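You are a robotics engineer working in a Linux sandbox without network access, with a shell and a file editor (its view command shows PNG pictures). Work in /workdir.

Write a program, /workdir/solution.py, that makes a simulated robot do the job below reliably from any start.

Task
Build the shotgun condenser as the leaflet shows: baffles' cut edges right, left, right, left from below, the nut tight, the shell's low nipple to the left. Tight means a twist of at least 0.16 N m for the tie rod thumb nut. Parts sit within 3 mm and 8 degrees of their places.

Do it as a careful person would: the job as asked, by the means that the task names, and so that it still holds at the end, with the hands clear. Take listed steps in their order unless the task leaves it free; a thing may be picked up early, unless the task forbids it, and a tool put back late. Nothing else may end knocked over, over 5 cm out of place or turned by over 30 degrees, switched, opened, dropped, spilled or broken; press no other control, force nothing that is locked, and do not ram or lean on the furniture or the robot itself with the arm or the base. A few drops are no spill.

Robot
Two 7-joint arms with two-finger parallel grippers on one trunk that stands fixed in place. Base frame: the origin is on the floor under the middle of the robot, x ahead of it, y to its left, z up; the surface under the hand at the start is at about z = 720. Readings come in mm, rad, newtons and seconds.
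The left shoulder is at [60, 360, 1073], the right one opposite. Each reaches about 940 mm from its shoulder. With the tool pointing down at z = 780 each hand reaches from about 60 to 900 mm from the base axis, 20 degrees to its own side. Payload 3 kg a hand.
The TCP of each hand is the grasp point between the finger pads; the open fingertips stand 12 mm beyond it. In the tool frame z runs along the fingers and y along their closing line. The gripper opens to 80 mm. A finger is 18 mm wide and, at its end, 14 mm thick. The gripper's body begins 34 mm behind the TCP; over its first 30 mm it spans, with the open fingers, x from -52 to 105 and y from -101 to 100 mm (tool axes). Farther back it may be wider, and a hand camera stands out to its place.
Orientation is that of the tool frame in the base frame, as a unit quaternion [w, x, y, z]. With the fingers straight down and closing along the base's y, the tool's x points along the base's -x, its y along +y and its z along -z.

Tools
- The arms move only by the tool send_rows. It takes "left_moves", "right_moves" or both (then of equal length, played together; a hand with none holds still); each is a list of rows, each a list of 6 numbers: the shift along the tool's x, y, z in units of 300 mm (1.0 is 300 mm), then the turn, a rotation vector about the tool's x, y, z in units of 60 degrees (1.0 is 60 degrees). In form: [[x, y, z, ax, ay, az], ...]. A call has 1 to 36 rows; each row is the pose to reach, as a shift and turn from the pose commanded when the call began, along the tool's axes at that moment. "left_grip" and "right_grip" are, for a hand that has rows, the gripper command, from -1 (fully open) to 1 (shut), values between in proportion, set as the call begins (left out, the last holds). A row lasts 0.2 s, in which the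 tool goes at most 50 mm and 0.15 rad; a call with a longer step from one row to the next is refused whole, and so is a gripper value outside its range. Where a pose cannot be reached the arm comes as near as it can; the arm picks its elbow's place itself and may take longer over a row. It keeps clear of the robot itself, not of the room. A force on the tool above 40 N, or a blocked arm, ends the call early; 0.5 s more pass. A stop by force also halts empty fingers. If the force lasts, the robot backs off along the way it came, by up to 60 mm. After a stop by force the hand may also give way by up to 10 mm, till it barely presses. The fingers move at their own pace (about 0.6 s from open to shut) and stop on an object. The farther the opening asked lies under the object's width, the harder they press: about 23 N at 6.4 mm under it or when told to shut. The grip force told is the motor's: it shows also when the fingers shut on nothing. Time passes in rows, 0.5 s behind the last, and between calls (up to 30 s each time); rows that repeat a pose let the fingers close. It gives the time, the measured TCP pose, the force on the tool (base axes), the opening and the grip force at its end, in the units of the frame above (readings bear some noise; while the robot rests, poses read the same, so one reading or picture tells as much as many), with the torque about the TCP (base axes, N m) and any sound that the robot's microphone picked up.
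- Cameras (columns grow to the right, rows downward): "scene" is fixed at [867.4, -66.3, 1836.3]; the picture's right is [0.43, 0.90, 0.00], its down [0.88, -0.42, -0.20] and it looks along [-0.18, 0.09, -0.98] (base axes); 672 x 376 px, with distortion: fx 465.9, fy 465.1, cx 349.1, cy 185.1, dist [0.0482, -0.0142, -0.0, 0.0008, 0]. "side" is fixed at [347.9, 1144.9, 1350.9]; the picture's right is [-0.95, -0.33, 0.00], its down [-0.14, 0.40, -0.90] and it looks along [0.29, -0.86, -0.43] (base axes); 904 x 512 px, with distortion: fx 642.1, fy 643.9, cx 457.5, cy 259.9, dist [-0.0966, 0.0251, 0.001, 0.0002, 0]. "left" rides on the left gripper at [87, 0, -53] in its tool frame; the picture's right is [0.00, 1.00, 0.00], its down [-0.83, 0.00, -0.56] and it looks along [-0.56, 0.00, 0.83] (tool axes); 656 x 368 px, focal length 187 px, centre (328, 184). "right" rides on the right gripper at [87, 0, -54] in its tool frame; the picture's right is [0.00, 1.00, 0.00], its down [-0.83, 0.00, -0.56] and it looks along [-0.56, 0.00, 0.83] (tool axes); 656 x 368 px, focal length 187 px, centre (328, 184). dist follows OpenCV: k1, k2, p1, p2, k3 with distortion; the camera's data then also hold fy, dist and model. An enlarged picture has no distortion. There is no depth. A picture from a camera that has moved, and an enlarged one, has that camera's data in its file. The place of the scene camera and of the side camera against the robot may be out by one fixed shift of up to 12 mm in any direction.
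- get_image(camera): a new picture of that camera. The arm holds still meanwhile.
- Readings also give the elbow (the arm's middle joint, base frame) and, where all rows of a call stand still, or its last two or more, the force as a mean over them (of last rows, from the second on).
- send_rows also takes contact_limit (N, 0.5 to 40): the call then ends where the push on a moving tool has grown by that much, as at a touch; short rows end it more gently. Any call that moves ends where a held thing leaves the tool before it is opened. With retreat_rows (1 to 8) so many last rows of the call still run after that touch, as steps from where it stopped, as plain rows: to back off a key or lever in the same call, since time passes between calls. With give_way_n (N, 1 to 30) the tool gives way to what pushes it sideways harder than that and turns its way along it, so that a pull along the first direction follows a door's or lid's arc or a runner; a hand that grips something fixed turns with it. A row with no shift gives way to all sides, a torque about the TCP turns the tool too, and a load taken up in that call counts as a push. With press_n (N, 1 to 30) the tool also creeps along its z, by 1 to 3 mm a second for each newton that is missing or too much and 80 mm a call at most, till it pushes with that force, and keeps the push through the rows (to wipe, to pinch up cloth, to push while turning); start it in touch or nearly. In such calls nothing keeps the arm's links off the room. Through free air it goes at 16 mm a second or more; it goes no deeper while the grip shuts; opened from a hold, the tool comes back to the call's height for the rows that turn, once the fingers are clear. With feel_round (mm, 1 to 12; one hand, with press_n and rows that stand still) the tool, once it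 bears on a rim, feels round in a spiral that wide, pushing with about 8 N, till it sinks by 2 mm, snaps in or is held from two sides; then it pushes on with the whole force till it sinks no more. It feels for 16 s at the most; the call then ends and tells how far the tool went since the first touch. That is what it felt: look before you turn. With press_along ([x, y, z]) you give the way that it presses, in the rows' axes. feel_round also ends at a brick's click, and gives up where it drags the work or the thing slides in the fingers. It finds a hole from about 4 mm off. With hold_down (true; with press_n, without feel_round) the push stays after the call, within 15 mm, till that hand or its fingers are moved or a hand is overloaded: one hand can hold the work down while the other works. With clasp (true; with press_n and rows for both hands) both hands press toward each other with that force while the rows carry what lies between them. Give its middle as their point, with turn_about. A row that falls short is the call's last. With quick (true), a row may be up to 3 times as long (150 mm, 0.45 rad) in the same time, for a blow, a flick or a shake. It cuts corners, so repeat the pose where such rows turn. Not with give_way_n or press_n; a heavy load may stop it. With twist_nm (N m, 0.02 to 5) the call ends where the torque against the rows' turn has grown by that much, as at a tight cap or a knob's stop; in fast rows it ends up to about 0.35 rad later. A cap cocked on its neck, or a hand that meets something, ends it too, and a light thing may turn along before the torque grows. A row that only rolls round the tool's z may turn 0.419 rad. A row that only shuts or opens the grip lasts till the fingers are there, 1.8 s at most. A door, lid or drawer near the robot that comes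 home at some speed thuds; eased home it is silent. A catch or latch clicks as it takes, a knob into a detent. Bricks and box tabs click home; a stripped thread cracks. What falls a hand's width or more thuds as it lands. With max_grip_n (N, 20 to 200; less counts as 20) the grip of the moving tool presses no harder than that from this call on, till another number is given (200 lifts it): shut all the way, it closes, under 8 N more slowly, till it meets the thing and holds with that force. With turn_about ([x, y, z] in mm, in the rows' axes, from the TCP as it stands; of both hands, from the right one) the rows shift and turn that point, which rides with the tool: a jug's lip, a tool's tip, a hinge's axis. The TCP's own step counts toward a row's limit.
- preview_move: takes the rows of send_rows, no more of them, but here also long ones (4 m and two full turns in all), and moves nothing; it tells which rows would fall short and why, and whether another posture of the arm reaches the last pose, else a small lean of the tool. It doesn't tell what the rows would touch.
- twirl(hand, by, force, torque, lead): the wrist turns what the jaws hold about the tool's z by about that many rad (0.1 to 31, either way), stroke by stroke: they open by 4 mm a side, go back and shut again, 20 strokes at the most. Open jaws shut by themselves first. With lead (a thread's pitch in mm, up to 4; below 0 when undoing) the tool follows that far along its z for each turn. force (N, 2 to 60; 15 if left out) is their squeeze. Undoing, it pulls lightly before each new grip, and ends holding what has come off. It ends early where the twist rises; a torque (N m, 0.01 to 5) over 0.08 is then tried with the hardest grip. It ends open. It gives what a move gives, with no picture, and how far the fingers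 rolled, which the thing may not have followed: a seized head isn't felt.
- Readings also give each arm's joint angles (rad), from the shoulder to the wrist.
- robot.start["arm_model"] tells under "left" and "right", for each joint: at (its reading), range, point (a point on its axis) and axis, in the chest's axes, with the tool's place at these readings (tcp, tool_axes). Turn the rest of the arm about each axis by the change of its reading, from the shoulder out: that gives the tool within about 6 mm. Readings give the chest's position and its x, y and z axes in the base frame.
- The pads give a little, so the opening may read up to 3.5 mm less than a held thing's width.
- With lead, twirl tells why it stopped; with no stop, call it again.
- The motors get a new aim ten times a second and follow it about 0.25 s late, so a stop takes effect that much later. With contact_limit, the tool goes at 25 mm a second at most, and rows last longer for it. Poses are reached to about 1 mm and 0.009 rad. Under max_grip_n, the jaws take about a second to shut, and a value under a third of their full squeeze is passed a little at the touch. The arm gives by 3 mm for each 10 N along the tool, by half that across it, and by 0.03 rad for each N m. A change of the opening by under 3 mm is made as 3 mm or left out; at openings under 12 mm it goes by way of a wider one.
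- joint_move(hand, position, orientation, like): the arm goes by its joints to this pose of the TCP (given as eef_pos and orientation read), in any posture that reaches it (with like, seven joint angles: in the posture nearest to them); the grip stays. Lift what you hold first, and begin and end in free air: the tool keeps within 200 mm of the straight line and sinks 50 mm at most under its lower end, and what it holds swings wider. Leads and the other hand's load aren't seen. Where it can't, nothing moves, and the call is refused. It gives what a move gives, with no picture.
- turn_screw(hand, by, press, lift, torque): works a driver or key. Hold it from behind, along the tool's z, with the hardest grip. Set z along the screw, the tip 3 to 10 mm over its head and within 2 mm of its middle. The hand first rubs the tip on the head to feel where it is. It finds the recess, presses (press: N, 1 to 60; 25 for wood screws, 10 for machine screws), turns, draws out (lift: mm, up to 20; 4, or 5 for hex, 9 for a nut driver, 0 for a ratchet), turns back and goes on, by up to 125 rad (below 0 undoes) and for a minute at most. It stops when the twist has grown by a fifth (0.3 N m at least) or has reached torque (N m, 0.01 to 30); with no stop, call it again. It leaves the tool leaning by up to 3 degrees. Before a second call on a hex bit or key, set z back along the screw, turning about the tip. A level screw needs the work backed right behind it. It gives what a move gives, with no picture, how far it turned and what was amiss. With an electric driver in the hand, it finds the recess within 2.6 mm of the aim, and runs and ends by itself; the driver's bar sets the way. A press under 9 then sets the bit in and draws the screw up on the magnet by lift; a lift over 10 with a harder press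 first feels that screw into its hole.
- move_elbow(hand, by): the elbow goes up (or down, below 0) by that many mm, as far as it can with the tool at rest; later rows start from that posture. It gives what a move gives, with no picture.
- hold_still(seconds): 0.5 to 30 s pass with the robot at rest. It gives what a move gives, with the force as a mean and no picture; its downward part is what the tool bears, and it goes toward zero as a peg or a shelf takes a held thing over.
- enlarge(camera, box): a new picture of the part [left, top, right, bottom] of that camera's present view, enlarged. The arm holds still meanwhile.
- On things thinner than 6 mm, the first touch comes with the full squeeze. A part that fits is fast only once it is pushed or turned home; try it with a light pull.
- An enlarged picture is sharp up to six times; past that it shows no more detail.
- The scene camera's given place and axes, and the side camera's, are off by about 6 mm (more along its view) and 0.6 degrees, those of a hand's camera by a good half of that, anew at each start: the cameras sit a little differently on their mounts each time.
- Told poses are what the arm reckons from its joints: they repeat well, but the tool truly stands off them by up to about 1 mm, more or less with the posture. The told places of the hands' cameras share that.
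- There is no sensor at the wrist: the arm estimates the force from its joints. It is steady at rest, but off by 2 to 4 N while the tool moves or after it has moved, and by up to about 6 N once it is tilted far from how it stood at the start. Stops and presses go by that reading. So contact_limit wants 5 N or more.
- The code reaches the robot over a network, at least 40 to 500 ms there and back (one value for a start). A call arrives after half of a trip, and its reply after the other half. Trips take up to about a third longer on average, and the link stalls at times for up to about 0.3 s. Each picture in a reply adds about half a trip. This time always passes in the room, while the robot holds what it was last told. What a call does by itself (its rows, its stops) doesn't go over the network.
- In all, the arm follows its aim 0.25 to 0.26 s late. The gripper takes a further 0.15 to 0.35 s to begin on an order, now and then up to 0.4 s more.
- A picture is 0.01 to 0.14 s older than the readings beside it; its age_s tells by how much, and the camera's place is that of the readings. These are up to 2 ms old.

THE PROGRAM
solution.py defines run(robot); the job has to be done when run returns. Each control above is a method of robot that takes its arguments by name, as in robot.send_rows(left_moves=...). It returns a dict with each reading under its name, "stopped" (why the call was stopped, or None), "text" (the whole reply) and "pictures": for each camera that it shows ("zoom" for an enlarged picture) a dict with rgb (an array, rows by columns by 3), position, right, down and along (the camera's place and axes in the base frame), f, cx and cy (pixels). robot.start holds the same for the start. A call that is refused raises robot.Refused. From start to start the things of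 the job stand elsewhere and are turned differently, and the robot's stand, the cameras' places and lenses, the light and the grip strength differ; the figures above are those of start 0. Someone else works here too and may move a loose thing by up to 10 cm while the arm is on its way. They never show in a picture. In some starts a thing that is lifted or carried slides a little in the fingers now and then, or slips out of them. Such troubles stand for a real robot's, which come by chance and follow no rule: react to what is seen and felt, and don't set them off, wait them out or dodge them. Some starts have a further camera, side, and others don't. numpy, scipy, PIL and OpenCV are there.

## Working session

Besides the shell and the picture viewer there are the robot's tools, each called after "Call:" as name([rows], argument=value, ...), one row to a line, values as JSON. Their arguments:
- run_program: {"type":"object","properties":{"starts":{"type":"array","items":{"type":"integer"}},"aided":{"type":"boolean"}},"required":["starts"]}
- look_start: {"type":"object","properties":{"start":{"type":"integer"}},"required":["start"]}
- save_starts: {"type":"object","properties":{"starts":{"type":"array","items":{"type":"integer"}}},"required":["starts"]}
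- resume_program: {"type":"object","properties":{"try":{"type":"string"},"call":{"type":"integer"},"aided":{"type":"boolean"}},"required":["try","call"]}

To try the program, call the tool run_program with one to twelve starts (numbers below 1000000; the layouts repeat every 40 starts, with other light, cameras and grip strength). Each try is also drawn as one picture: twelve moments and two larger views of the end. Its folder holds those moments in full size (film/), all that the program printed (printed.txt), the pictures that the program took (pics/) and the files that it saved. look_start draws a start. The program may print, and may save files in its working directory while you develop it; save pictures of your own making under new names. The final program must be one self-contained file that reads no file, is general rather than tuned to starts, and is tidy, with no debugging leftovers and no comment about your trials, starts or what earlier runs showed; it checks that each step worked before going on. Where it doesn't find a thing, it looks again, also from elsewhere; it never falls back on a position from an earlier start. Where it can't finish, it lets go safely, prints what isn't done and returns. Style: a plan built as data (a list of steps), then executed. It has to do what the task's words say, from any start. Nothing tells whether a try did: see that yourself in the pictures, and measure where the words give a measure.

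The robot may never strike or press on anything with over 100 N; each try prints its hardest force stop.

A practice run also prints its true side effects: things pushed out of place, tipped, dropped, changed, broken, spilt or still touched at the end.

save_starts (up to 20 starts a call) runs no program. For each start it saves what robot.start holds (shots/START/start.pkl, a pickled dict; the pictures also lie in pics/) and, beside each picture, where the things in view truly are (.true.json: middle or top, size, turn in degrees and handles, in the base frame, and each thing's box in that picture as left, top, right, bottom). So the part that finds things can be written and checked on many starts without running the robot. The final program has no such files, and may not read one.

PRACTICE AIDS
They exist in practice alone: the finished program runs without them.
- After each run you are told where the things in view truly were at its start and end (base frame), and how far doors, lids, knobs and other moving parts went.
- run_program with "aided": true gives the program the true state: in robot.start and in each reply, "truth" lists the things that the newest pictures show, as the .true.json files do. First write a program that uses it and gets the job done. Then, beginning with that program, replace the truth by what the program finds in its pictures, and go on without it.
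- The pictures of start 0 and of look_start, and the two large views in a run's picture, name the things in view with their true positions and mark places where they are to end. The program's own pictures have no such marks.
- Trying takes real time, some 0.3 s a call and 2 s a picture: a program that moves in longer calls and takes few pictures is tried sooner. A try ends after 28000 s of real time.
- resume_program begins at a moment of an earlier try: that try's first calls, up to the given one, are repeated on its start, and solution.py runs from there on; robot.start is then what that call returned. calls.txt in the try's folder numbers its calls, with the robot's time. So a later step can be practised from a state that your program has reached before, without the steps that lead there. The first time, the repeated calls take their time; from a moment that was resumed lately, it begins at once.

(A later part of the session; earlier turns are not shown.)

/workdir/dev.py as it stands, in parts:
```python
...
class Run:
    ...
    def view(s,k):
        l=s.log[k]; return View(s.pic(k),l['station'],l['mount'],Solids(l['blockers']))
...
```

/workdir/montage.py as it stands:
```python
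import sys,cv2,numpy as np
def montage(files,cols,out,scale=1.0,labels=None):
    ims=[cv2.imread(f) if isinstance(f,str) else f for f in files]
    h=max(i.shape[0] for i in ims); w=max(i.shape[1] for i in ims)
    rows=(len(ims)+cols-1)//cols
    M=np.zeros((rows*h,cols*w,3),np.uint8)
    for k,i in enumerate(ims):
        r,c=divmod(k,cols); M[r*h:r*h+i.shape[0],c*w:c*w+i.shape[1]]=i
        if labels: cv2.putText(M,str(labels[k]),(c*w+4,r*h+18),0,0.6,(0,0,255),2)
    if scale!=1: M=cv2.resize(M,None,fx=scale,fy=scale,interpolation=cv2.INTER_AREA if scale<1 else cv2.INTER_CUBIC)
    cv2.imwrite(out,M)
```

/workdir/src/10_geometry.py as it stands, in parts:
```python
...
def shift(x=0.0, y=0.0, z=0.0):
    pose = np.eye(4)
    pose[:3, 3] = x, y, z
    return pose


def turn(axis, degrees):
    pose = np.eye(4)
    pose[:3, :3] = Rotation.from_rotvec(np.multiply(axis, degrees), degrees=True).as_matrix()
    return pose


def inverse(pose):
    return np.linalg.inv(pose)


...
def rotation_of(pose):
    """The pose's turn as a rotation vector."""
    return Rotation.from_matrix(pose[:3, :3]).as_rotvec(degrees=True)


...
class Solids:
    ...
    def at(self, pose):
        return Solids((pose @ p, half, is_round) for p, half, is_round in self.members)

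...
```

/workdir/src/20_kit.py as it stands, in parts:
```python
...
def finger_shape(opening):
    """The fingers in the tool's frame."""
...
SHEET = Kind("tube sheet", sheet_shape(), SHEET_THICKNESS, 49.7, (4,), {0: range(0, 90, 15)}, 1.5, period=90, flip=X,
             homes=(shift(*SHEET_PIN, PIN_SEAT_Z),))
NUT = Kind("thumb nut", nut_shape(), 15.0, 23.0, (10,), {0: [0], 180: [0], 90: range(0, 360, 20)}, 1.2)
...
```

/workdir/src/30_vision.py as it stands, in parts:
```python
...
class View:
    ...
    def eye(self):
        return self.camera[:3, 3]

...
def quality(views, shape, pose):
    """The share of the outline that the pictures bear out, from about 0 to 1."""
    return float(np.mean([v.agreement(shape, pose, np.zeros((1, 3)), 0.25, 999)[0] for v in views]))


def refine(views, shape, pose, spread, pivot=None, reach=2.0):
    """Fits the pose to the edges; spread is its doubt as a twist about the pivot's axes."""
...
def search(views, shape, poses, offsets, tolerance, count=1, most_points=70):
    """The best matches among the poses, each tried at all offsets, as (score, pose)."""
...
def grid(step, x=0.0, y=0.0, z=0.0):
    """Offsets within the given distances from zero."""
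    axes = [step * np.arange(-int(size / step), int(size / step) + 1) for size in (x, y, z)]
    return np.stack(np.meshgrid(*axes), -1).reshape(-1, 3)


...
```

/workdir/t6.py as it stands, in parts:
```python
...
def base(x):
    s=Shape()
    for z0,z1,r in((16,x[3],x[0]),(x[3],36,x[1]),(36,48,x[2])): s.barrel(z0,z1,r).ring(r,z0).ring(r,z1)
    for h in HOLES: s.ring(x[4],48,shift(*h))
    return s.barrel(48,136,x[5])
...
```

```bash
cd /workdir && cat t20.py; python3 - <<'E'
import json,glob
d=json.load(open(glob.glob('shots/14/pics/*scene*.true.json')[0]))
print(type(d))
for t in (d if isinstance(d,list) else d.get('things',d)):
    print(t)
E
```

```text
from dev import *
def rect(p,B,z,xs=(100,420),ys=(-50,720),k=0.8):
    gx,gy=np.meshgrid(np.arange(*xs,1/k),np.arange(*ys,1/k),indexing='ij')
    P=np.stack([gx+B[0],gy+B[1],np.full_like(gx,z)],-1).reshape(-1,3); loc=apply(inverse(told_pose(p)),P)
    K=np.array([[p['f'],0,p['cx']],[0,p.get('fy',p['f']),p['cy']],[0,0,1.]])
    px=cv2.projectPoints(loc,np.zeros(3),np.zeros(3),K,np.array(p.get('dist',[0]*5),float))[0].reshape(*gx.shape,2).astype(np.float32)
    return cv2.remap(p['rgb'][:,:,::-1].copy(),px,None,cv2.INTER_CUBIC)
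BASES={0:(685,-95),1:(635,-45),2:(585,5),3:(635,-95),6:(635,5),7:(635,-145),8:(685,-45),12:(685,5),14:(735,55),15:(585,-45),16:(735,-95),17:(735,55),18:(585,-145),21:(735,-45),23:(785,5),26:(735,55)}
if __name__=='__main__':
    ims=[];lab=[]
    for s in (14,17,26,21,23,16,0,1,2,7):
        p=pickle.load(open(f'shots/{s}/start.pkl','rb'))['pictures']['scene']; im=rect(p,BASES[s],720)
        cv2.line(im,(0,int(65*.8)),(im.shape[1],int(65*.8)),(0,0,255),1)
        for y in range(0,701,100): cv2.line(im,(int((y+50)*.8),0),(int((y+50)*.8),10),(255,0,0),1)
        ims.append(im); lab.append(str(s))
    montage(ims,2,'v/a.png',labels=lab)
<class 'dict'>
{'name': 'vapour tube', 'centre': [815.0, 415.0, 783.0], 'size': [13.0, 13.0, 103.0], 'yaw': -90.0, 'tilt': 0, 'foot_top_z': [732.0, 835.0], 'box': [173, 118, 195, 135]}
{'name': 'vapour tube', 'centre': [815.0, 355.0, 783.0], 'size': [13.0, 13.0, 103.0], 'yaw': -90.0, 'tilt': 0, 'foot_top_z': [732.0, 835.0], 'box': [203, 116, 222, 133]}
{'name': 'vapour tube', 'centre': [815.0, 295.0, 783.0], 'size': [13.0, 13.0, 103.0], 'yaw': -90.0, 'tilt': 0, 'foot_top_z': [732.0, 835.0], 'box': [234, 114, 249, 131]}
{'name': 'vapour tube', 'centre': [815.0, 235.0, 783.0], 'size': [13.0, 13.0, 103.0], 'yaw': -90.0, 'tilt': 0, 'foot_top_z': [732.0, 835.0], 'box': [263, 112, 277, 129]}
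{'name': 'brass spacer', 'centre': [759.0, 491.0, 727.0], 'size': [16.0, 16.0, 15.0], 'yaw': -15.0, 'tilt': 0, 'foot_top_z': [720.0, 735.0], 'box': [154, 156, 163, 164]}
{'name': 'cut baffle', 'centre': [735.0, 436.0, 745.0], 'size': [38.0, 50.0, 2.0], 'yaw': -90.0, 'tilt': 0, 'foot_top_z': [744.0, 746.0], 'box': [173, 156, 192, 179]}
{'name': 'brass spacer', 'centre': [595.0, 382.0, 739.0], 'size': [16.0, 16.0, 15.0], 'yaw': -57.0, 'tilt': 0, 'foot_top_z': [732.0, 747.0], 'box': [206, 228, 215, 234]}
{'name': 'cut baffle', 'centre': [735.0, 344.0, 745.0], 'size': [38.0, 50.0, 2.0], 'yaw': 90.0, 'tilt': 0, 'foot_top_z': [744.0, 746.0], 'box': [216, 153, 234, 176]}
{'name': 'brass spacer', 'centre': [844.0, 489.0, 727.0], 'size': [16.0, 16.0, 15.0], 'yaw': -97.0, 'tilt': 0, 'foot_top_z': [720.0, 735.0], 'box': [154, 118, 163, 126]}
{'name': 'cut baffle', 'centre': [735.0, 276.0, 745.0], 'size': [38.0, 50.0, 2.0], 'yaw': -90.0, 'tilt': 0, 'foot_top_z': [744.0, 746.0], 'box': [248, 151, 266, 174]}
{'name': 'brass spacer', 'centre': [661.0, 236.0, 739.0], 'size': [16.0, 16.0, 15.0], 'yaw': 171.0, 'tilt': 0, 'foot_top_z': [732.0, 747.0], 'box': [273, 192, 281, 199]}
{'name': 'cut baffle', 'centre': [735.0, 184.0, 745.0], 'size': [38.0, 50.0, 2.0], 'yaw': 90.0, 'tilt': 0, 'foot_top_z': [744.0, 746.0], 'box': [289, 148, 307, 171]}
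{'name': 'brass spacer', 'centre': [651.0, 125.0, 739.0], 'size': [16.0, 16.0, 15.0], 'yaw': -16.0, 'tilt': 0, 'foot_top_z': [732.0, 747.0], 'box': [325, 192, 332, 200]}
{'name': 'brass tube sheet', 'centre': [675.0, -135.0, 747.0], 'size': [50.0, 50.0, 6.0], 'yaw': -90.0, 'tilt': 0, 'foot_top_z': [744.0, 750.0], 'box': [437, 165, 461, 188]}
{'name': 'condenser shell', 'centre': [764.0, -202.0, 784.0], 'size': [104.0, 54.0, 104.0], 'yaw': -115.0, 'tilt': 0, 'foot_top_z': [732.0, 835.0], 'box': [453, 110, 508, 147]}
{'name': 'inlet cone', 'centre': [674.0, -332.0, 766.0], 'size': [59.0, 59.0, 68.0], 'yaw': -149.0, 'tilt': 0, 'foot_top_z': [732.0, 800.0], 'box': [524, 156, 556, 183]}
```

```bash
cd /workdir && cat src/dev_log.py dev.py build.py t19.py; ls runs | tail -30
```

```text
import pickle, time, re
SEEN = set()
np.set_printoptions(precision=2, suppress=True, linewidth=170)
LOG = []; NOTES = open("notes.txt", "w"); TAG = [""]; CLOCK = [0.0]; CALLS = [0]
def note(*a):
    print("%6.1f c%d p%d" % (CLOCK[0], CALLS[0], len(LOG) - 1), *[round(float(x), 2) if isinstance(x, (float, np.floating)) else '[' + ' '.join('%.2f' % y for y in x) + ']' if isinstance(x, np.ndarray) else x for x in a], file=NOTES, flush=True)
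def show(p): return '[' + ' '.join('%.1f' % x for x in np.r_[p[:3, 3], rotation_of(p)]) + ']'
_look = Hand.look
def _logged(self, points, blockers, *a, **k):
    v = _look(self, points, blockers, *a, **k)
    LOG.append(dict(tag=TAG[0], side=self.side, station=self.station, mount=self.mount, pose=self.pose, gap=self.gap, blockers=v.blockers.members, extra={}, count=len(self.tiles)))
    if len(self.tiles) > 1 and apart(told_pose(self.tiles[0]), told_pose(self.tiles[-1]))[0] > 0.45: note('TILES', self.tiles[0]['cy'] - self.tiles[1]['cy'], apart(told_pose(self.tiles[0]), told_pose(self.tiles[-1])))
    pickle.dump(LOG, open("log.pkl", "wb"))
    return v
Hand.look = _logged
class Spy:
    def __init__(s, r): s.r = r; s.start = r.start; s.Refused = r.Refused
    def __getattr__(s, n):
        f = getattr(s.r, n)
        def g(**k):
            r = f(**k); CALLS[0] += 1; CLOCK[0] = r.get("clock") or CLOCK[0]
            odd = [l for l in told(r) if re.sub(r"[-\d.]+", "", l)[:40] not in SEEN or "thud" in l]
            SEEN.update(re.sub(r"[-\d.]+", "", l)[:40] for l in odd)
            if odd: note("TOLD", n, [l[:150] for l in odd])
            if r.get("stopped"): note("STOP", n, r["stopped"][:70])
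            return r
        return g

STATES = {}
T0 = time.time()
def save_state(job):
    note("wall", time.time() - T0, "cpu", time.process_time())
    STATES[CALLS[0]] = dict(step=job.to_do[0].name, side=job.hand and job.hand.side, loose=[(p.kind.name, p.pose) for p in job.loose], built=[(p.kind.name, p.pose) for p in job.built],
        hands={k: dict(station=h.station, mount=h.mount, calibrated=h.calibrated, camera_in_tool=h.camera_in_tool) for k, h in job.hands.items()})
    pickle.dump(STATES, open("states.pkl", "wb")); pickle.dump(LOG, open("log.pkl", "wb"))

def told(r): return [l for l in r["text"].splitlines() if not l.startswith(("left", "right", "chest", "clock", "stops so far"))]
def note_choice(cost, part, c):
    d = c.drop
    note("choose", cost, c.hand.side, show(part.pose), "pick", tool_angles(c.pick).round(), "hold", c.hold[:3, 3].round(1), round(tool_angles(c.hold)[1]), "open", c.opening,
         *(("drop", tool_angles(d.tool).round(), d.pose[:3, 3].round(1), "seat" if d.target.final else "lying" if d.target.lying else "upright", round(angle_between(d.pose[:3, 2], Z))) if d else ("GRAB",)))
import random
RNG = random.Random(1); DEV = dict(inject=False, high=False, unwind=False)
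def prepare(job):
    key = [round(x) for x in job.robot.start["left_eef_pos"] + job.robot.start["right_eef_pos"]] if isinstance(job.robot.start["left_eef_pos"], list) else [round(x) for x in np.r_[job.robot.start["left_eef_pos"], job.robot.start["right_eef_pos"]]]
    for name in DEV: DEV[name] = any(np.abs(np.subtract(k, key)).max() <= 1 for k in KEYS.get(name, []))
    RNG.seed(sum(key) + KEYS.get("seed", 0)); note("DEV", DEV)
    if DEV["unwind"]:
        hand = job.hands["left"]; hand.move(hand.pose @ turn(Z, -100) @ turn(Y, 30)); hand.unwind()
DROPPED = set()
def inject(job, step):
    if not job.carry or not job.carry.drop: return
    if DEV["inject"] and step.name not in DROPPED and RNG.random() < (0.25 if step.kind in (SPACER, BAFFLE) else 0.45):
        DROPPED.add(step.name); job.hand.drop_row = RNG.randint(4, 20); return
    if not DEV["high"] or step.name in DROPPED or RNG.random() > (0.22 if step.kind in (TUBE, SPACER, BAFFLE) else 0.4): return
    DROPPED.add(step.name); hand = job.hand
    h, a, r = RNG.uniform(60, 180), RNG.uniform(0, 360), RNG.uniform(0, 30)
    start = hand.pose; end = shift(*apply(turn(Z, a), (r, 0, h))) @ start
    hand.move(*[raised(start, k) for k in (2, 5, 10, 18, 30, 55)], hand.within_reach(end))
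    note("INJECT", step.name, h, job.held.middle)
    hand.grip(min(80, hand.gap + 4))
    raise Mishap("injected drop")
_move = Hand.move
def _dropping(self, *poses, step=45.0, **k):
    row, self.drop_row = getattr(self, "drop_row", None), None
    if row is None: return _move(self, *poses, step=step, **k)
    steps = self.path([self.pose, *poses], step); row = min(row, len(steps) - 2)
    _move(self, *steps[:row - 2], step=step)
    _move(self, *steps[row - 2: row + 2], step=step, opening=self.gap + 5)
    note("INJECT row", row, "of", len(steps))
    raise Mishap("injected drop")
Hand.move = _dropping
_recover = Work.recover
def _noted(self):
    if self.carry: note("AT", self.held.middle.round(), "low", round(self.held.cloud[:, 2].min()))
    _recover(self)
Work.recover = _noted
import glob,json,pickle,time,sys
import numpy as np, cv2
from montage import montage
exec(''.join(open(p).read()+'\n' for p in sorted(glob.glob('src/[0-9]*.py'))))
np.set_printoptions(precision=2,suppress=True,linewidth=170)
def show(p): return np.r_[p[:3, 3], rotation_of(p)].round(1)
def note(*a): pass
class Run:
    def __init__(s,d):
        s.d=d if d.startswith('runs') else sorted(glob.glob(f'runs/*_start{d}'))[-1]
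        s.log=pickle.load(open(s.d+'/log.pkl','rb')); s.files=sorted(glob.glob(s.d+'/pics/*_zoom.png'),key=lambda f:int(f.split('/')[-1].split('_')[0]))
    def span(s,k):
        a=sum(l.get('count',1) for l in s.log[:k]); return s.files[a:a+s.log[k].get('count',1)]
    def pic(s,k):
        F=s.span(k); p=json.load(open(F[-1][:-3]+'json')); p['cy']=json.load(open(F[0][:-3]+'json'))['cy']; p['rgb']=s.img(k)[:,:,::-1].copy(); return p
    def view(s,k):
        l=s.log[k]; return View(s.pic(k),l['station'],l['mount'],Solids(l['blockers']))
    def img(s,k): return pieced([cv2.imread(f) for f in s.span(k)]).clip(0,255).astype(np.uint8)
def overlay(im,v,shape,pose,col=(255,0,0),k=1):
    for p in v.outline(shape,pose)[1]:
        if abs(p).max()<4000: cv2.circle(im,(int((p[0]+.5)*k*8-4),int((p[1]+.5)*k*8-4)),7,col,-1,cv2.LINE_AA,3)
    return im
import sys,glob,re,pickle
parts=sorted(glob.glob('src/[0-9]*.py'))
text='\n'.join(open(p).read().rstrip('\n')+'\n\n' for p in parts).rstrip('\n')+'\n'
if sys.argv[1:]==['final']:
    text=''.join(l for l in text.splitlines(True) if not l.rstrip().endswith('#dev'))
else:
    keys={}
    for a in sys.argv[1:]:
        if a.startswith('seed='): keys['seed']=int(a[5:])
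        elif '=' in a:
            n,v=a.split('='); keys[n]=[]
            for s in v.split(','):
                st=pickle.load(open(f'shots/{s}/start.pkl','rb')); keys[n].append([round(float(x)) for x in list(st['left_eef_pos'])+list(st['right_eef_pos'])])
    text+=f'\nKEYS = {keys!r}\n'
    for n in ['dev_log']+[a for a in sys.argv[1:] if '=' not in a]: text+='\n'+open(f'src/{n}.py').read()
open('solution.py','w').write(text); compile(text,'solution.py','exec'); print(len(text.splitlines()),'lines')
from dev import *
def best_view(r,point,k0=0,k1=None,n=1,minppm=0):
    out=[]
    for k in range(k0,k1 or len(r.log)):
        F=r.span(k); p=json.load(open(F[-1][:-3]+'json')); l=r.log[k]
        if l.get('count',1)>1: continue
        cam=inverse(l['station'])@told_pose(p)@l['mount']; loc=apply(inverse(cam),point)
        if loc[2]<30: continue
        px=np.array([p['cx'],p['cy']])+p['f']*loc[:2]/loc[2]
        if 60<px[0]<596 and 50<px[1]<318: out.append((p['f']/loc[2],k))
    return [k for _,k in sorted(out)[::-1][:n]]
if __name__=='__main__':
    ims=[];lab=[]
    for s,pt,k0 in ((2,(23,273,9),80),(3,(7,270,6),90),(6,(-12,-58,22),268),(7,(-13,-58,22),251)):
        r=Run(f'runs/014_start{s}')
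        for k in best_view(r,np.array(pt,float),k0,n=30)[::10][:2]: ims.append(r.img(k)); lab.append(f'{s} {k}')
    montage(ims,2,'v/a.png',labels=lab)
012_start21
012_start23
012_start4
012_start5
012_start6
012_start7
013_start0
013_start1
013_start10
013_start16
013_start2
013_start23
013_start3
013_start4
013_start5
013_start6
013_start7
013_start8
014_start11
014_start12
014_start13
014_start14
014_start2
014_start3
014_start56
014_start57
014_start6
014_start7
014_start8
014_start9
```

```bash
cd /workdir && grep -n -i -E "STEP|MISHAP|choose|STOP|SHORT|floor" runs/014_start57/notes.txt | cut -c1-220 | sed -n 1,90p; cat nn.sh
```

```text
2:   0.0 c0 p-1 STEP look over the right side
14:  38.6 c29 p18 STEP look over the left side
54: 193.1 c92 p65 STEP tube 1
56: 193.1 c92 p65 choose 9.0 left [81.0 299.9 -0.1 -0.0 -0.0 0.0] pick [0.00 0.00 -0.00] hold [0.00 0.00 101.00] 0 open 24.7 drop [-120.00 -0.00 0.00] [11.00 11.00 36.00] seat 0
69: 231.9 c109 p69 SHORT [11.0 11.7 161.6 -155.8 -90.0 -0.7] [11.5 11.0 158.7 -155.9 -89.9 -0.6] 0 [-0.045, 0.955, 0.681, 1.269, -0.613, 1.122, -1.405]
72: 231.9 c112 p70 STEP tube 2
74: 231.9 c112 p70 choose 15.2 left [81.1 360.0 -0.1 0.0 -0.0 0.0] pick [0.00 0.00 0.00] hold [0.00 0.00 101.00] 0 open 24.7 drop [-60.00 -0.00 0.00] [11.00 -11.00 36.00] seat 0
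86: 278.3 c129 p74 SHORT [10.4 -11.4 162.6 -89.9 -155.7 -0.9] [10.6 -11.7 159.1 -89.9 -155.6 -1.1] 0 [0.112, 0.93, 0.497, 1.21, -0.454, 1.115, -0.407]
89: 278.3 c132 p75 STEP tube 3
91: 278.3 c132 p75 choose 7.54 left [81.0 239.8 -0.1 0.0 -0.0 0.0] pick [0.00 0.00 0.00] hold [0.00 0.00 101.00] 0 open 24.7 drop [30.00 -0.00 0.00] [-11.00 -11.00 36.00] seat 0
103: 311.2 c149 p79 SHORT [-10.1 -11.0 161.8 47.0 -173.3 -0.2] [-10.9 -11.2 158.7 47.0 -173.2 -0.4] 0 [0.264, 0.806, 0.248, 1.347, -0.208, 1.025, 1.08]
106: 311.2 c152 p80 STEP tube 4
108: 311.2 c152 p80 choose 10.67 left [80.9 179.9 -0.1 0.0 -0.0 0.0] pick [-15.00 0.00 0.00] hold [-2.90 0.80 101.00] 0 open 24.7 drop [-45.00 -0.00 0.00] [-11.00 11.00 36.00] seat 0
120: 340.8 c169 p84 SHORT [-12.7 12.3 162.0 -69.3 -165.6 -0.3] [-12.4 12.7 158.6 -69.3 -165.6 -0.2] 0 [0.072, 0.808, 0.461, 1.414, -0.391, 1.023, -0.173]
123: 340.8 c172 p85 STEP spacer 1
125: 340.8 c172 p85 choose -9.98 left [-47.1 151.1 0.0 -0.0 -0.0 0.0] pick [-15.00 0.00 0.00] hold [0.00 0.00 17.00] 0 open 26.4 drop [0.00 -0.00 0.00] [0.00 0.00 140.50] seat 0
136: 365.6 c187 p89 STEP baffle 1, cut edge right
138: 365.6 c187 p89 choose 5.91 left [1.0 214.9 12.0 -0.0 -0.0 179.9] pick [-90.00 -0.00 0.00] hold [0.00 0.00 5.00] 0 open 61.7 drop [-90.00 -0.00 0.00] [0.00 0.00 125.00] seat 0
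153: 395.3 c205 p93 STEP spacer 2
155: 395.3 c205 p93 choose 5.11 left [71.1 461.0 -12.0 -0.0 -0.0 0.0] pick [15.00 0.00 -0.00] hold [0.00 0.00 17.00] 0 open 26.4 drop [0.00 -0.00 0.00] [0.00 0.00 140.50] seat 0
157: 409.0 c208 p94 TOLD send_rows ["stopped in row 3 (left hand): the force on the tool changed by as much as was asked; the commanded pose now lies on the row's line, as far along as th"]
158: 409.0 c208 p94 STOP send_rows stopped in row 3 (left hand): the force on the tool changed by as much
159: 409.0 c208 p94 MISHAP the fingers met something on their way down
160: 411.4 c209 p94 choose 5.21 left [-101.0 214.0 0.0 -0.0 -0.0 0.0] pick [-15.00 0.00 0.00] hold [0.00 0.00 17.00] 0 open 26.4 drop [0.00 -0.00 0.00] [0.00 0.00 140.50] seat 0
174: 437.6 c228 p99 STEP baffle 2, cut edge left
176: 437.6 c228 p99 choose 10.15 left [1.1 294.7 12.0 0.0 0.0 0.1] pick [75.00 0.00 0.00] hold [0.00 0.00 5.00] 0 open 61.7 drop [75.00 -0.00 0.00] [0.00 0.00 125.00] seat 0
191: 469.6 c246 p103 STEP spacer 3
193: 469.6 c246 p103 choose 6.9 left [71.6 460.3 -12.3 -0.0 -0.0 -0.0] pick [15.00 0.00 -0.00] hold [0.00 0.00 17.00] 0 open 26.4 drop [-0.00 -0.00 0.00] [0.00 0.00 140.50] seat 0
194: 477.8 c247 p103 SHORT [71.6 460.3 49.7 -23.5 178.5 -0.0] [69.2 460.0 47.5 -23.7 178.4 -0.6] 0 [-0.288, 1.066, 0.122, 1.161, -0.127, 0.923, 0.115]
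196: 481.0 c249 p104 STOP send_rows stopped in row 3 (left hand): the force on the tool changed by as much
197: 481.0 c249 p104 MISHAP the fingers met something on their way down
198: 484.1 c250 p104 choose 9.88 left [-53.9 439.7 -12.0 0.0 -0.0 -0.0] pick [90.00 0.00 -0.00] hold [0.00 0.00 17.00] 0 open 26.4 drop [0.00 -0.00 0.00] [0.00 0.00 140.50] seat 0
209: 510.0 c265 p108 STEP baffle 3, cut edge right
211: 510.0 c265 p108 choose 6.45 left [1.2 374.6 12.0 -0.0 -0.0 -179.9] pick [-90.00 0.00 -0.00] hold [0.00 0.00 5.00] 0 open 61.7 drop [-90.00 -0.00 0.00] [0.00 0.00 125.00] seat 0
226: 543.0 c283 p112 STEP spacer 4
228: 543.0 c283 p112 choose 6.9 left [71.7 460.5 -12.1 -0.0 -0.0 0.0] pick [15.00 0.00 -0.00] hold [0.00 0.00 17.00] 0 open 26.4 drop [-0.00 -0.00 0.00] [0.00 0.00 140.50] seat 0
230: 555.4 c286 p113 STOP send_rows stopped in row 3 (left hand): the force on the tool changed by as much
231: 555.4 c286 p113 MISHAP the fingers met something on their way down
232: 557.8 c287 p113 choose 8.44 left [71.8 460.5 -12.2 -0.0 -0.0 0.0] pick [-75.00 0.00 0.00] hold [0.00 0.00 17.00] 0 open 26.4 drop [-0.00 -0.00 0.00] [0.00 0.00 140.50] seat 0
244: 582.7 c302 p117 STEP baffle 4, cut edge left
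246: 582.7 c302 p117 choose 13.83 left [1.0 135.1 12.0 -0.0 0.0 -0.0] pick [-75.00 0.00 -0.00] hold [0.00 0.00 5.00] 0 open 61.7 drop [-75.00 -0.00 0.00] [0.00 0.00 125.00] seat 0
261: 612.4 c320 p121 STEP spacer 5
300: 726.6 c364 p162 choose 176.11 left [76.1 421.2 -5.0 -69.1 69.4 69.1] pick [-90.00 28.00 0.00] hold [-10.50 -0.00 15.60] -62 open 26.4 drop [0.00 -44.00 -0.00] [-122.70 230.00 2.20] upright 18
310: 753.8 c376 p166 choose 7.05 left [-125.0 230.0 0.0 0.0 -0.0 180.0] pick [-15.00 0.00 0.00] hold [0.00 0.00 17.00] 0 open 26.4 drop [-0.00 -0.00 0.00] [0.00 0.00 140.50] seat 0
312: 760.1 c378 p167 choose 7.05 left [-121.7 229.5 -0.4 -0.0 -0.0 180.0] pick [-15.00 0.00 0.00] hold [0.00 0.00 17.00] 0 open 26.4 drop [-0.00 -0.00 0.00] [0.00 0.00 140.50] seat 0
323: 780.4 c391 p170 STEP tube sheet
325: 780.4 c391 p170 choose 1.5 right [-59.4 -190.3 11.9 -0.0 -0.0 -0.0] pick [30.00 -0.00 -0.00] hold [0.00 0.00 8.00] 0 open 61.7 drop [30.00 -0.00 0.00] [0.00 0.00 133.00] seat 0
337: 811.8 c405 p173 TOLD send_rows ["stopped in row 9 (right hand): the force on the tool changed by as much as was asked; the commanded pose now lies on the row's line, as far along as t"]
338: 811.8 c405 p173 STOP send_rows stopped in row 9 (right hand): the force on the tool changed by as muc
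340: 821.9 c406 p173 TOLD send_rows ['the right tool went since the first touch: [-0.7, -0.8, -2.2]', 'stopped in row 3 (right hand): it sank and bears again, or is held from two sides; the commanded pose is now the meas
341: 821.9 c406 p173 STOP send_rows stopped in row 3 (right hand): it sank and bears again, or is held fro
342: 821.9 c406 p173 FEEL ['the right tool went since the first touch: [-0.7, -0.8, -2.2]', 'stopped in row 3 (right hand): it sank and bears again, or is held from two sides; the commanded pose is now the measured one']
348: 827.4 c414 p175 STEP thumb nut on the rod
350: 827.4 c414 p175 choose 4.77 right [-113.2 -268.0 -0.0 0.0 -0.0 0.0] pick [15.00 0.00 0.00] hold [0.00 0.00 17.00] 0 open 35.0 drop [30.00 -0.00 0.00] [0.00 0.00 144.50] seat 0
361: 853.9 c430 p179 STEP thumb nut tight
373:1210.0 c452 p181 MISHAP the nut is not tight on the tube sheet
375:1246.4 c459 p182 TOLD twirl ['stopped: the twist at the wrist rose to the torque asked for']
376:1246.4 c459 p182 STOP twirl the twist at the wrist rose to the torque asked for
377:1246.4 c459 p182 twirl [-0.5 0.1 155.1 -106.9 144.5 0.3] 35.8 ['fingers rolled: 2.356', 'strokes: 4', 'stopped: the twist at the wrist rose to the torque asked for']
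378:1309.8 c461 p182 STOP twirl the twist at the wrist rose to the torque asked for
379:1309.8 c461 p182 twirl [-0.7 -1.0 156.9 104.5 -146.5 0.1] 35.8 ['fingers rolled: 8.657', 'strokes: 8', 'stopped: the twist at the wrist rose to the torque asked for']
383:1324.0 c469 p183 STEP shell, low nipple left
385:1324.0 c469 p183 choose 13.26 right [65.6 -220.2 -0.3 -0.0 -0.0 -0.5] pick [15.00 -0.00 -0.00] hold [-2.90 -0.80 99.00] 0 open 66.4 drop [15.00 -0.00 0.00] [0.00 0.00 36.00] seat 0
399:1373.1 c489 p188 STEP cone
401:1373.1 c489 p188 choose 3.9 right [-6.8 -359.8 -0.0 0.0 -0.0 -0.0] pick [-0.00 0.00 0.00] hold [0.00 0.00 64.00] 0 open 34.6 drop [30.00 -0.00 0.00] [0.00 0.00 123.30] seat 0
413:1399.6 c502 p191 STOP send_rows stopped in row 16 (right hand): the force on the tool changed by as mu
415:1410.9 c503 p191 STOP send_rows stopped in row 3 (right hand): it sank and bears again, or is held fro
416:1410.9 c503 p191 FEEL ['the right tool went since the first touch: [-2.7, -3.0, -3.6]', 'stopped in row 3 (right hand): it sank and bears again, or is held from two sides; the commanded pose is now the measured one']
#!/bin/bash
# nn.sh run from to
grep -v -e TILES -e ' base ' -e ' wall ' -e ' fits ' runs/$1/notes.txt | awk -v a="$2" -v b="$3" 'index($0,"STEP " a){p=1} b!="" && index($0,"STEP " b){p=0} p' | cut -c1-${4:-190}
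```

```bash
cd /workdir && ./nn.sh 014_start57 "tube sheet" "" 230; for s in 9 11 12 13 56 8; do echo == $s; ./nn.sh 014_start$s "thumb nut tight" "shell" 200 | grep -E "twirl \[|roll|seat"; done
```

```text
 780.4 c391 p170 STEP tube sheet
 780.4 c391 p170 choose 1.5 right [-59.4 -190.3 11.9 -0.0 -0.0 -0.0] pick [30.00 -0.00 -0.00] hold [0.00 0.00 8.00] 0 open 61.7 drop [30.00 -0.00 0.00] [0.00 0.00 133.00] seat 0
 792.2 c394 p171 confirm tube sheet 0.95 [-59.4 -190.3 11.9 -0.0 -0.0 -0.0] -> [-60.4 -189.7 11.5 0.0 -0.0 -0.0]
 797.9 c396 p171 gap 49.1 28.1
 797.9 c396 p171 convey [77, 93, 93, 93, 122, 162, 174, 177, 177, 177]
 802.4 c400 p172 twist 0.9 -0.44
 802.4 c400 p172 miss [-0.27 0.42 11.66] [0.08 0.06 -0.13]
 806.4 c404 p173 twist 0.83 -0.3
 806.4 c404 p173 miss [-0.36 -1.02 -0.17] [0.12 0.04 0.04]
 811.8 c405 p173 TOLD send_rows ["stopped in row 9 (right hand): the force on the tool changed by as much as was asked; the commanded pose now lies on the row's line, as far along as t"]
 811.8 c405 p173 STOP send_rows stopped in row 9 (right hand): the force on the tool changed by as muc
 811.8 c405 p173 lowered 16.28 [-0.4, -0.2, 0.1]
 821.9 c406 p173 TOLD send_rows ['the right tool went since the first touch: [-0.7, -0.8, -2.2]', 'stopped in row 3 (right hand): it sank and bears again, or is held from two sides; the commanded pose is now the measured one']
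 821.9 c406 p173 STOP send_rows stopped in row 3 (right hand): it sank and bears again, or is held fro
 821.9 c406 p173 FEEL ['the right tool went since the first touch: [-0.7, -0.8, -2.2]', 'stopped in row 3 (right hand): it sank and bears again, or is held from two sides; the commanded pose is now the measured one']
 821.9 c409 p174 before release [-0.46 -0.55 -0.41] [-0.03 -0.09 -1.70]
 827.4 c414 p175 seat 0.90[-0.2 -0.7 -0.5 0.0 -0.3 -1.8] 0.90[-0.2 -0.7 -0.5 0.0 -0.3 -1.8]
 827.4 c414 p175 STEP thumb nut on the rod
 827.4 c414 p175 choose 4.77 right [-113.2 -268.0 -0.0 0.0 -0.0 0.0] pick [15.00 0.00 0.00] hold [0.00 0.00 17.00] 0 open 35.0 drop [30.00 -0.00 0.00] [0.00 0.00 144.50] seat 0
 834.9 c416 p176 confirm thumb nut 0.86 [-113.2 -268.0 -0.0 0.0 -0.0 0.0] -> [-114.5 -267.8 -0.5 0.0 -0.0 0.0]
 839.5 c418 p176 gap 22.1 28.4
 839.5 c418 p176 convey [50, 59, 59, 69, 75, 75, 91, 93, 124, 130, 155, 175, 182, 182, 182]
 845.2 c422 p177 miss [-1.01 1.10 6.53] [-0.03 0.02 0.08]
 849.8 c423 p177 lowered -0.0 [-2.6, 0.0, 0.3]
 849.8 c425 p178 still held 0.72
 853.9 c430 p179 seat 0.79[-0.4 -0.1 -0.0 -0.0 -0.0 0.0] 0.79[-0.4 -0.1 -0.0 -0.0 -0.0 0.0]
 853.9 c430 p179 STEP thumb nut tight
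 922.2 c436 p180 TOLD twirl ['fingers rolled: 17.628', 'strokes: 7']
 922.2 c436 p180 twirl [-0.4 -0.3 155.2 114.2 138.9 0.5] 35.1 ['fingers rolled: 17.628', 'strokes: 7']
 988.3 c438 p180 twirl [-0.5 -0.1 154.4 -102.0 -147.5 -0.3] 35.4 ['fingers rolled: 17.453', 'strokes: 7']
1056.6 c440 p180 twirl [0.3 -0.6 155.0 40.7 175.2 -0.6] 35.1 ['fingers rolled: 13.561', 'strokes: 7']
1128.5 c442 p180 twirl [-0.1 -1.0 155.8 101.8 147.9 -0.4] 35.0 ['fingers rolled: 17.453', 'strokes: 7']
1192.2 c444 p180 twirl [-0.6 0.1 156.2 101.8 148.2 -0.4] 34.8 ['fingers rolled: 14.312', 'strokes: 6']
1207.1 c447 p180 roll 0.6 89.81 22.1 28.2 [-0.08, -0.24, 0.1] None
1210.0 c452 p181 seat 0.74[-0.1 -0.3 -0.4 -0.4 -0.1 0.0] 0.74[-0.1 -0.3 -0.4 -0.4 -0.1 0.0]
1210.0 c452 p181 MISHAP the nut is not tight on the tube sheet
1246.4 c459 p182 TOLD twirl ['stopped: the twist at the wrist rose to the torque asked for']
1246.4 c459 p182 STOP twirl the twist at the wrist rose to the torque asked for
1246.4 c459 p182 twirl [-0.5 0.1 155.1 -106.9 144.5 0.3] 35.8 ['fingers rolled: 2.356', 'strokes: 4', 'stopped: the twist at the wrist rose to the torque asked for']
1309.8 c461 p182 STOP twirl the twist at the wrist rose to the torque asked for
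1309.8 c461 p182 twirl [-0.7 -1.0 156.9 104.5 -146.5 0.1] 35.8 ['fingers rolled: 8.657', 'strokes: 8', 'stopped: the twist at the wrist rose to the torque asked for']
1320.9 c464 p182 roll 0.6 89.64 22.1 28.1 [0.17, -0.06, 0.0] None
1324.0 c469 p183 seat 0.68[-0.0 -0.1 -0.1 -0.2 -0.2 0.0] 0.68[-0.0 -0.1 -0.1 -0.2 -0.2 0.0]
1324.0 c469 p183 STEP shell, low nipple left
1324.0 c469 p183 choose 13.26 right [65.6 -220.2 -0.3 -0.0 -0.0 -0.5] pick [15.00 -0.00 -0.00] hold [-2.90 -0.80 99.00] 0 open 66.4 drop [15.00 -0.00 0.00] [0.00 0.00 36.00] seat 0
1332.1 c471 p184 confirm shell 0.71 [65.6 -220.2 -0.3 -0.0 -0.0 -0.5] -> [64.8 -219.7 -0.6 -0.0 -0.0 -0.4]
1342.8 c473 p184 gap 54.2 28.3
1342.8 c473 p184 convey [127, 127, 127, 132, 147, 239, 267, 267, 267, 267]
1347.7 c477 p185 miss [-0.73 -0.20 18.24] [-0.05 0.26 -0.29]
1352.3 c481 p186 miss [-0.08 -0.18 0.51] [-0.07 0.28 0.49]
1368.8 c483 p186 lowered 0.26 [-3.1, -1.6, 4.8]
1368.8 c485 p187 still held 0.77
1373.1 c489 p188 seat 0.80[0.2 -0.3 -0.2 -0.1 0.1 0.3] 0.80[0.2 -0.3 -0.2 -0.1 0.1 0.3]
1373.1 c489 p188 STEP cone
1373.1 c489 p188 choose 3.9 right [-6.8 -359.8 -0.0 0.0 -0.0 -0.0] pick [-0.00 0.00 0.00] hold [0.00 0.00 64.00] 0 open 34.6 drop [30.00 -0.00 0.00] [0.00 0.00 123.30] seat 0
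1380.0 c491 p189 confirm cone 0.87 [-6.8 -359.8 -0.0 0.0 -0.0 -0.0] -> [-7.2 -359.9 -0.9 0.0 -0.0 -0.0]
1384.5 c493 p189 gap 21.3 27.2
1384.5 c493 p189 convey [86, 86, 86, 86, 87, 91, 104, 134, 144, 201, 232, 232, 232, 232]
1390.0 c497 p190 miss [0.30 0.10 11.15] [0.11 -0.24 -0.13]
1393.5 c501 p191 miss [-0.13 -0.39 -0.57] [-0.01 -0.08 0.45]
1399.6 c502 p191 STOP send_rows stopped in row 16 (right hand): the force on the tool changed by as mu
1399.6 c502 p191 lowered 14.12 [-0.2, 0.7, -0.9]
1410.9 c503 p191 STOP send_rows stopped in row 3 (right hand): it sank and bears again, or is held fro
1410.9 c503 p191 FEEL ['the right tool went since the first touch: [-2.7, -3.0, -3.6]', 'stopped in row 3 (right hand): it sank and bears again, or is held from two sides; the commanded pose is now the measured one']
1410.9 c506 p192 before release [-0.74 -1.06 1.00] [1.35 -1.00 -0.70]
1416.2 c511 p193 seat 0.85[-0.8 0.1 0.6 -0.0 -0.1 -0.0] 0.85[-0.8 0.1 0.6 -0.0 -0.1 0.0]
== 9
 555.0 c336 p106 TOLD twirl ['fingers rolled: 17.977', 'strokes: 7']
 555.0 c336 p106 twirl [0.0 -0.3 154.6 -132.9 -120.8 -0.7] 35.4 ['fingers rolled: 17.977', 'strokes: 7']
 623.4 c338 p106 twirl [0.2 0.1 153.8 -132.6 -120.7 1.0] 35.4 ['fingers rolled: 17.977', 'strokes: 7']
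 675.9 c340 p106 TOLD twirl ['stopped: the twist at the wrist rose to the torque asked for']
 675.9 c340 p106 twirl [-0.1 -0.6 155.6 125.5 -128.8 0.1] 34.8 ['fingers rolled: 6.37', 'strokes: 6', 'stopped: the twist at the wrist rose to the torque asked for']
 748.5 c342 p106 twirl [0.0 -0.2 156.9 -28.1 177.6 0.3] 35.1 ['fingers rolled: 9.721', 'strokes: 9', 'stopped: the twist at the wrist rose to the torque asked for']
 759.0 c345 p106 roll 0.6 89.52 21.9 37.0 [-0.47, 0.32, 0.3] None
 761.5 c350 p107 seat 0.64[0.2 -0.2 -0.5 -0.1 -0.0 0.0] 0.64[0.2 -0.2 -0.5 -0.1 -0.0 -0.0]
== 11
 615.1 c342 p106 TOLD twirl ['fingers rolled: 17.802', 'strokes: 7']
 615.1 c342 p106 twirl [-0.3 -0.1 153.9 125.0 128.9 -1.0] 36.0 ['fingers rolled: 17.802', 'strokes: 7']
 682.4 c344 p106 twirl [-0.5 0.2 154.3 125.1 128.7 0.1] 35.0 ['fingers rolled: 17.802', 'strokes: 7']
 713.2 c346 p106 TOLD twirl ['stopped: the twist at the wrist rose to the torque asked for']
 713.2 c346 p106 twirl [-1.0 0.1 155.6 14.1 179.2 0.1] 34.8 ['fingers rolled: 3.7', 'strokes: 4', 'stopped: the twist at the wrist rose to the torque asked for']
 779.0 c348 p106 twirl [-1.5 0.2 155.3 -179.1 16.6 0.7] 34.5 ['fingers rolled: 8.029', 'strokes: 8', 'stopped: the twist at the wrist rose to the torque asked for']
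 793.4 c351 p106 roll 0.6 89.8 22.0 34.5 [-0.12, -0.1, 0.06] None
 796.9 c356 p107 seat 0.65[-0.0 -0.4 -0.3 -0.5 -0.1 0.0] 0.65[-0.0 -0.4 -0.3 -0.5 -0.1 0.0]
== 12
 564.5 c331 p106 TOLD twirl ['fingers rolled: 17.628', 'strokes: 7']
 564.5 c331 p106 twirl [0.5 -0.7 153.6 -115.6 -137.6 1.1] 34.8 ['fingers rolled: 17.628', 'strokes: 7']
 628.0 c333 p106 twirl [0.3 -0.3 153.9 -116.4 -137.1 1.3] 34.8 ['fingers rolled: 17.628', 'strokes: 7']
 705.2 c335 p106 twirl [0.6 -0.6 154.5 -172.9 49.4 0.2] 34.8 ['fingers rolled: 11.589', 'strokes: 9']
 775.3 c337 p106 TOLD twirl ['stopped: the twist at the wrist rose to the torque asked for']
 775.3 c337 p106 twirl [0.1 -0.5 155.5 -21.6 178.5 0.3] 34.3 ['fingers rolled: 9.023', 'strokes: 9', 'stopped: the twist at the wrist rose to the torque asked for']
 837.4 c339 p106 twirl [0.1 -0.8 155.9 -77.8 162.1 0.5] 34.8 ['fingers rolled: 10.14', 'strokes: 7']
 849.0 c342 p106 roll 0.6 90.16 22.1 21.4 [-0.07, -0.06, -0.03] None
 851.6 c347 p107 seat 0.71[0.5 0.1 0.1 -0.4 0.5 0.0] 0.71[0.5 0.1 0.1 -0.4 0.5 0.0]
== 13
 620.2 c342 p117 TOLD twirl ['fingers rolled: 17.628', 'strokes: 7']
 620.2 c342 p117 twirl [-0.7 0.1 155.0 115.8 137.1 0.3] 34.8 ['fingers rolled: 17.628', 'strokes: 7']
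 685.6 c344 p117 twirl [-0.5 0.1 152.9 -115.8 -137.4 -1.0] 35.1 ['fingers rolled: 17.628', 'strokes: 7']
 715.0 c346 p117 TOLD twirl ['stopped: the twist at the wrist rose to the torque asked for']
 715.0 c346 p117 twirl [-0.4 0.5 156.3 -19.7 178.8 -0.1] 35.9 ['fingers rolled: 3.351', 'strokes: 4', 'stopped: the twist at the wrist rose to the torque asked for']
 797.1 c348 p117 twirl [-0.5 0.1 155.4 171.4 54.3 -0.1] 34.8 ['fingers rolled: 6.178', 'strokes: 11', 'stopped: the twist at the wrist rose to the torque asked for']
 812.4 c352 p117 roll 0.6 89.83 21.9 24.7 [-0.18, 0.18, 0.05] None
 814.9 c357 p118 seat 0.64[-0.6 -0.1 -0.2 -0.4 -0.4 -0.0] 0.64[-0.6 -0.1 -0.2 -0.4 -0.4 -0.0]
== 56
 736.0 c382 p130 TOLD twirl ['fingers rolled: 17.802', 'strokes: 7']
 736.0 c382 p130 twirl [-0.8 -0.8 153.5 136.4 116.8 -0.2] 35.3 ['fingers rolled: 17.802', 'strokes: 7']
 801.7 c384 p130 twirl [-0.6 0.0 153.8 -125.9 -128.6 -0.8] 34.9 ['fingers rolled: 17.628', 'strokes: 7']
 831.7 c386 p130 TOLD twirl ['stopped: the twist at the wrist rose to the torque asked for']
 831.7 c386 p130 twirl [-0.8 -0.8 156.7 -14.9 179.0 -0.0] 35.6 ['fingers rolled: 3.211', 'strokes: 4', 'stopped: the twist at the wrist rose to the torque asked for']
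 910.9 c388 p130 twirl [-0.7 -1.2 157.0 -122.1 132.2 0.7] 34.9 ['fingers rolled: 11.414', 'strokes: 10', 'stopped: the twist at the wrist rose to the torque asked for']
 923.8 c391 p130 roll 0.6 89.49 22.0 27.9 [0.06, 0.26, 0.4] None
 927.4 c396 p131 seat 0.68[-0.4 0.2 -0.0 -0.3 -0.1 0.0] 0.68[-0.4 0.2 -0.0 -0.3 -0.0 0.0]
== 8
 894.5 c393 p137 TOLD twirl ['fingers rolled: 17.802', 'strokes: 7']
 894.5 c393 p137 twirl [0.3 -0.8 155.6 -131.4 -122.7 0.9] 35.5 ['fingers rolled: 17.802', 'strokes: 7']
 963.9 c395 p137 twirl [0.1 -0.4 154.1 130.5 122.7 -0.0] 35.5 ['fingers rolled: 17.802', 'strokes: 7']
1021.0 c397 p137 TOLD twirl ['stopped: the twist at the wrist rose to the torque asked for']
1021.0 c397 p137 twirl [0.2 -0.2 156.2 -178.4 22.8 0.6] 35.5 ['fingers rolled: 6.65', 'strokes: 7', 'stopped: the twist at the wrist rose to the torque asked for']
1083.1 c399 p137 twirl [0.6 -0.2 156.5 -179.8 -8.4 0.4] 35.1 ['fingers rolled: 7.714', 'strokes: 7', 'stopped: the twist at the wrist rose to the torque asked for']
1100.3 c403 p137 roll 0.6 89.4 21.8 35.2 [0.07, -0.18, 0.12] None
1103.8 c408 p138 seat 0.70[-0.2 0.1 0.1 -0.1 -0.0 0.0] 0.70[-0.2 0.1 0.1 -0.1 -0.0 0.0]
```

```bash
cd /workdir && ls runs/014_start57 runs/014_start57/film; head -c 1500 runs/014_start57/printed.txt; ls runs/014_start57/*.json runs/014_start57/*.txt
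```

```text
runs/014_start57:
calls.txt
film
film.png
log.pkl
notes.txt
pics
printed.txt
solution.py
states.pkl

runs/014_start57/film:
00_0s.png
01_46s.png
02_84s.png
03_127s.png
04_193s.png
05_286s.png
06_396s.png
07_552s.png
08_773s.png
09_988s.png
10_1192s.png
11_1423s.png
spacer 2: the fingers met something on their way down
spacer 3: the fingers met something on their way down
spacer 4: the fingers met something on their way down
thumb nut tight: the nut is not tight on the tube sheet
Done.
runs/014_start57/calls.txt
runs/014_start57/notes.txt
runs/014_start57/printed.txtls: cannot access 'runs/014_start57/*.json': No such file or directory
```

```bash
cd /workdir && cat > t21.py <<'E'
from dev import *
for d in sorted(glob.glob('runs/01[1-4]_start*')):
    try: r=Run(d)
    except Exception as e: continue
    ks=[k for k,l in enumerate(r.log) if l['tag']=='thumb nut tight']
    if not ks: continue
    out=[]
    for k in ks:
        v=r.view(k); l=r.log[k]; base=l['extra'].get('assembly',np.eye(4))
        v.blockers=NUT.shape.solids.at(shift(z=139 if k!=ks[0] else 144.5))+finger_shape(round(l['gap'])).solids.at(l['pose'])
        poses=[base@shift(z=133)@turn(Z,a) for a in np.arange(-20,20.1,1)]
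        p=search([v],SHEET.shape,poses,grid(0.5,1.5,1.5),0.5,most_points=999)[0][1]
        p=refine([v],SHEET.shape,p,(1,1,.3,.3,.3,2),reach=.8)
        rel=inverse(base)@p
        out.append('%.2f yaw %.1f xy %.1f %.1f'%(quality([v],SHEET.shape,p),rotation_of(rel)[2],rel[0,3],rel[1,3]))
    print(d,' | '.join(out))
E
python3 t21.py
```

```text
runs/013_start0 0.88 yaw 0.7 xy -0.1 0.5 | 0.34 yaw -1.0 xy 0.2 1.2 | 0.34 yaw -0.9 xy 0.3 1.3 | 0.35 yaw -1.1 xy 0.2 1.3 | 0.34 yaw -1.3 xy 0.1 1.3 | 0.34 yaw -1.6 xy 0.2 1.5 | 0.88 yaw -1.7 xy 0.0 0.4 | 0.87 yaw -1.6 xy -0.0 0.5 | 0.86 yaw -2.0 xy 0.2 0.3 | 0.84 yaw -1.9 xy 0.1 0.4 | 0.86 yaw -3.1 xy 0.1 0.3 | 0.88 yaw -3.0 xy 0.1 0.2 | 0.89 yaw -3.2 xy 0.2 0.4
runs/013_start1 0.86 yaw -0.2 xy 0.1 -0.4 | 0.37 yaw -0.7 xy -0.4 -0.2 | 0.36 yaw -0.8 xy -0.4 -0.3 | 0.36 yaw -0.8 xy -0.4 0.0 | 0.32 yaw -1.4 xy -0.2 0.1 | 0.22 yaw -4.0 xy -0.4 0.0 | 0.36 yaw -1.7 xy -0.3 0.1 | 0.88 yaw -2.3 xy -0.0 -0.1
runs/013_start10 0.85 yaw 0.7 xy -0.3 0.1 | 0.43 yaw 0.1 xy 0.4 0.7 | 0.42 yaw -0.0 xy 0.4 0.7 | 0.38 yaw -0.1 xy 0.3 0.6 | 0.41 yaw -0.2 xy 0.1 0.8 | 0.40 yaw -0.4 xy 0.1 0.6 | 0.41 yaw -0.6 xy 0.3 0.9 | 0.89 yaw -0.9 xy -0.2 0.1
runs/013_start16 0.82 yaw -0.0 xy -0.5 -0.7 | 0.37 yaw -0.9 xy -0.6 -0.4 | 0.38 yaw -0.8 xy -0.7 -0.4 | 0.38 yaw -0.9 xy -0.7 -0.4 | 0.37 yaw -1.4 xy -0.6 -0.5 | 0.42 yaw -1.6 xy -0.7 -0.4 | 0.84 yaw -1.6 xy -0.5 -0.5
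runs/013_start23 0.87 yaw 0.0 xy -0.1 0.6 | 0.45 yaw -0.8 xy 0.5 0.2 | 0.45 yaw -0.8 xy 0.3 0.3 | 0.44 yaw -1.4 xy 0.5 0.4 | 0.40 yaw -1.8 xy 0.4 0.5 | 0.43 yaw -2.0 xy 0.3 0.1 | 0.89 yaw -2.0 xy -0.1 0.5
runs/013_start4 0.85 yaw 1.1 xy 0.0 -0.0 | 0.43 yaw -0.0 xy 0.3 0.4 | 0.41 yaw -0.0 xy 0.2 0.7 | 0.41 yaw -0.5 xy 0.4 0.7 | 0.42 yaw -0.8 xy 0.6 0.3 | 0.43 yaw -1.1 xy 0.6 0.5 | 0.86 yaw -1.0 xy -0.0 -0.1
runs/013_start5 0.86 yaw 0.1 xy -0.5 -0.0 | 0.37 yaw -0.7 xy -0.3 0.2 | 0.37 yaw -0.8 xy 0.0 0.1 | 0.20 yaw -4.8 xy -2.6 0.4 | 0.39 yaw -1.3 xy -0.1 0.1 | 0.38 yaw -1.4 xy -0.0 0.2 | 0.86 yaw -1.4 xy -0.3 0.0
runs/014_start11 0.87 yaw 0.0 xy 0.1 0.0 | 0.84 yaw -1.6 xy 0.1 0.2
runs/014_start12 0.84 yaw 0.1 xy 0.1 -0.1 | 0.84 yaw -2.7 xy 0.8 0.1
runs/014_start13 0.85 yaw 0.1 xy 0.3 0.3 | 0.86 yaw -2.3 xy -0.1 0.3
runs/014_start56 0.84 yaw 0.7 xy 0.0 0.2 | 0.80 yaw -0.9 xy -0.0 0.3
runs/014_start57 0.86 yaw -1.7 xy -0.3 -0.8 | 0.88 yaw -4.3 xy -0.1 -0.5 | 0.90 yaw -4.1 xy -0.3 -0.6 | 0.88 yaw -5.2 xy 0.0 -0.6
runs/014_start8 0.86 yaw -0.0 xy 0.1 0.2 | 0.84 yaw -1.2 xy 0.0 0.4
runs/014_start9 0.84 yaw -0.4 xy 0.2 -0.4 | 0.83 yaw -3.0 xy 0.5 -0.4
```

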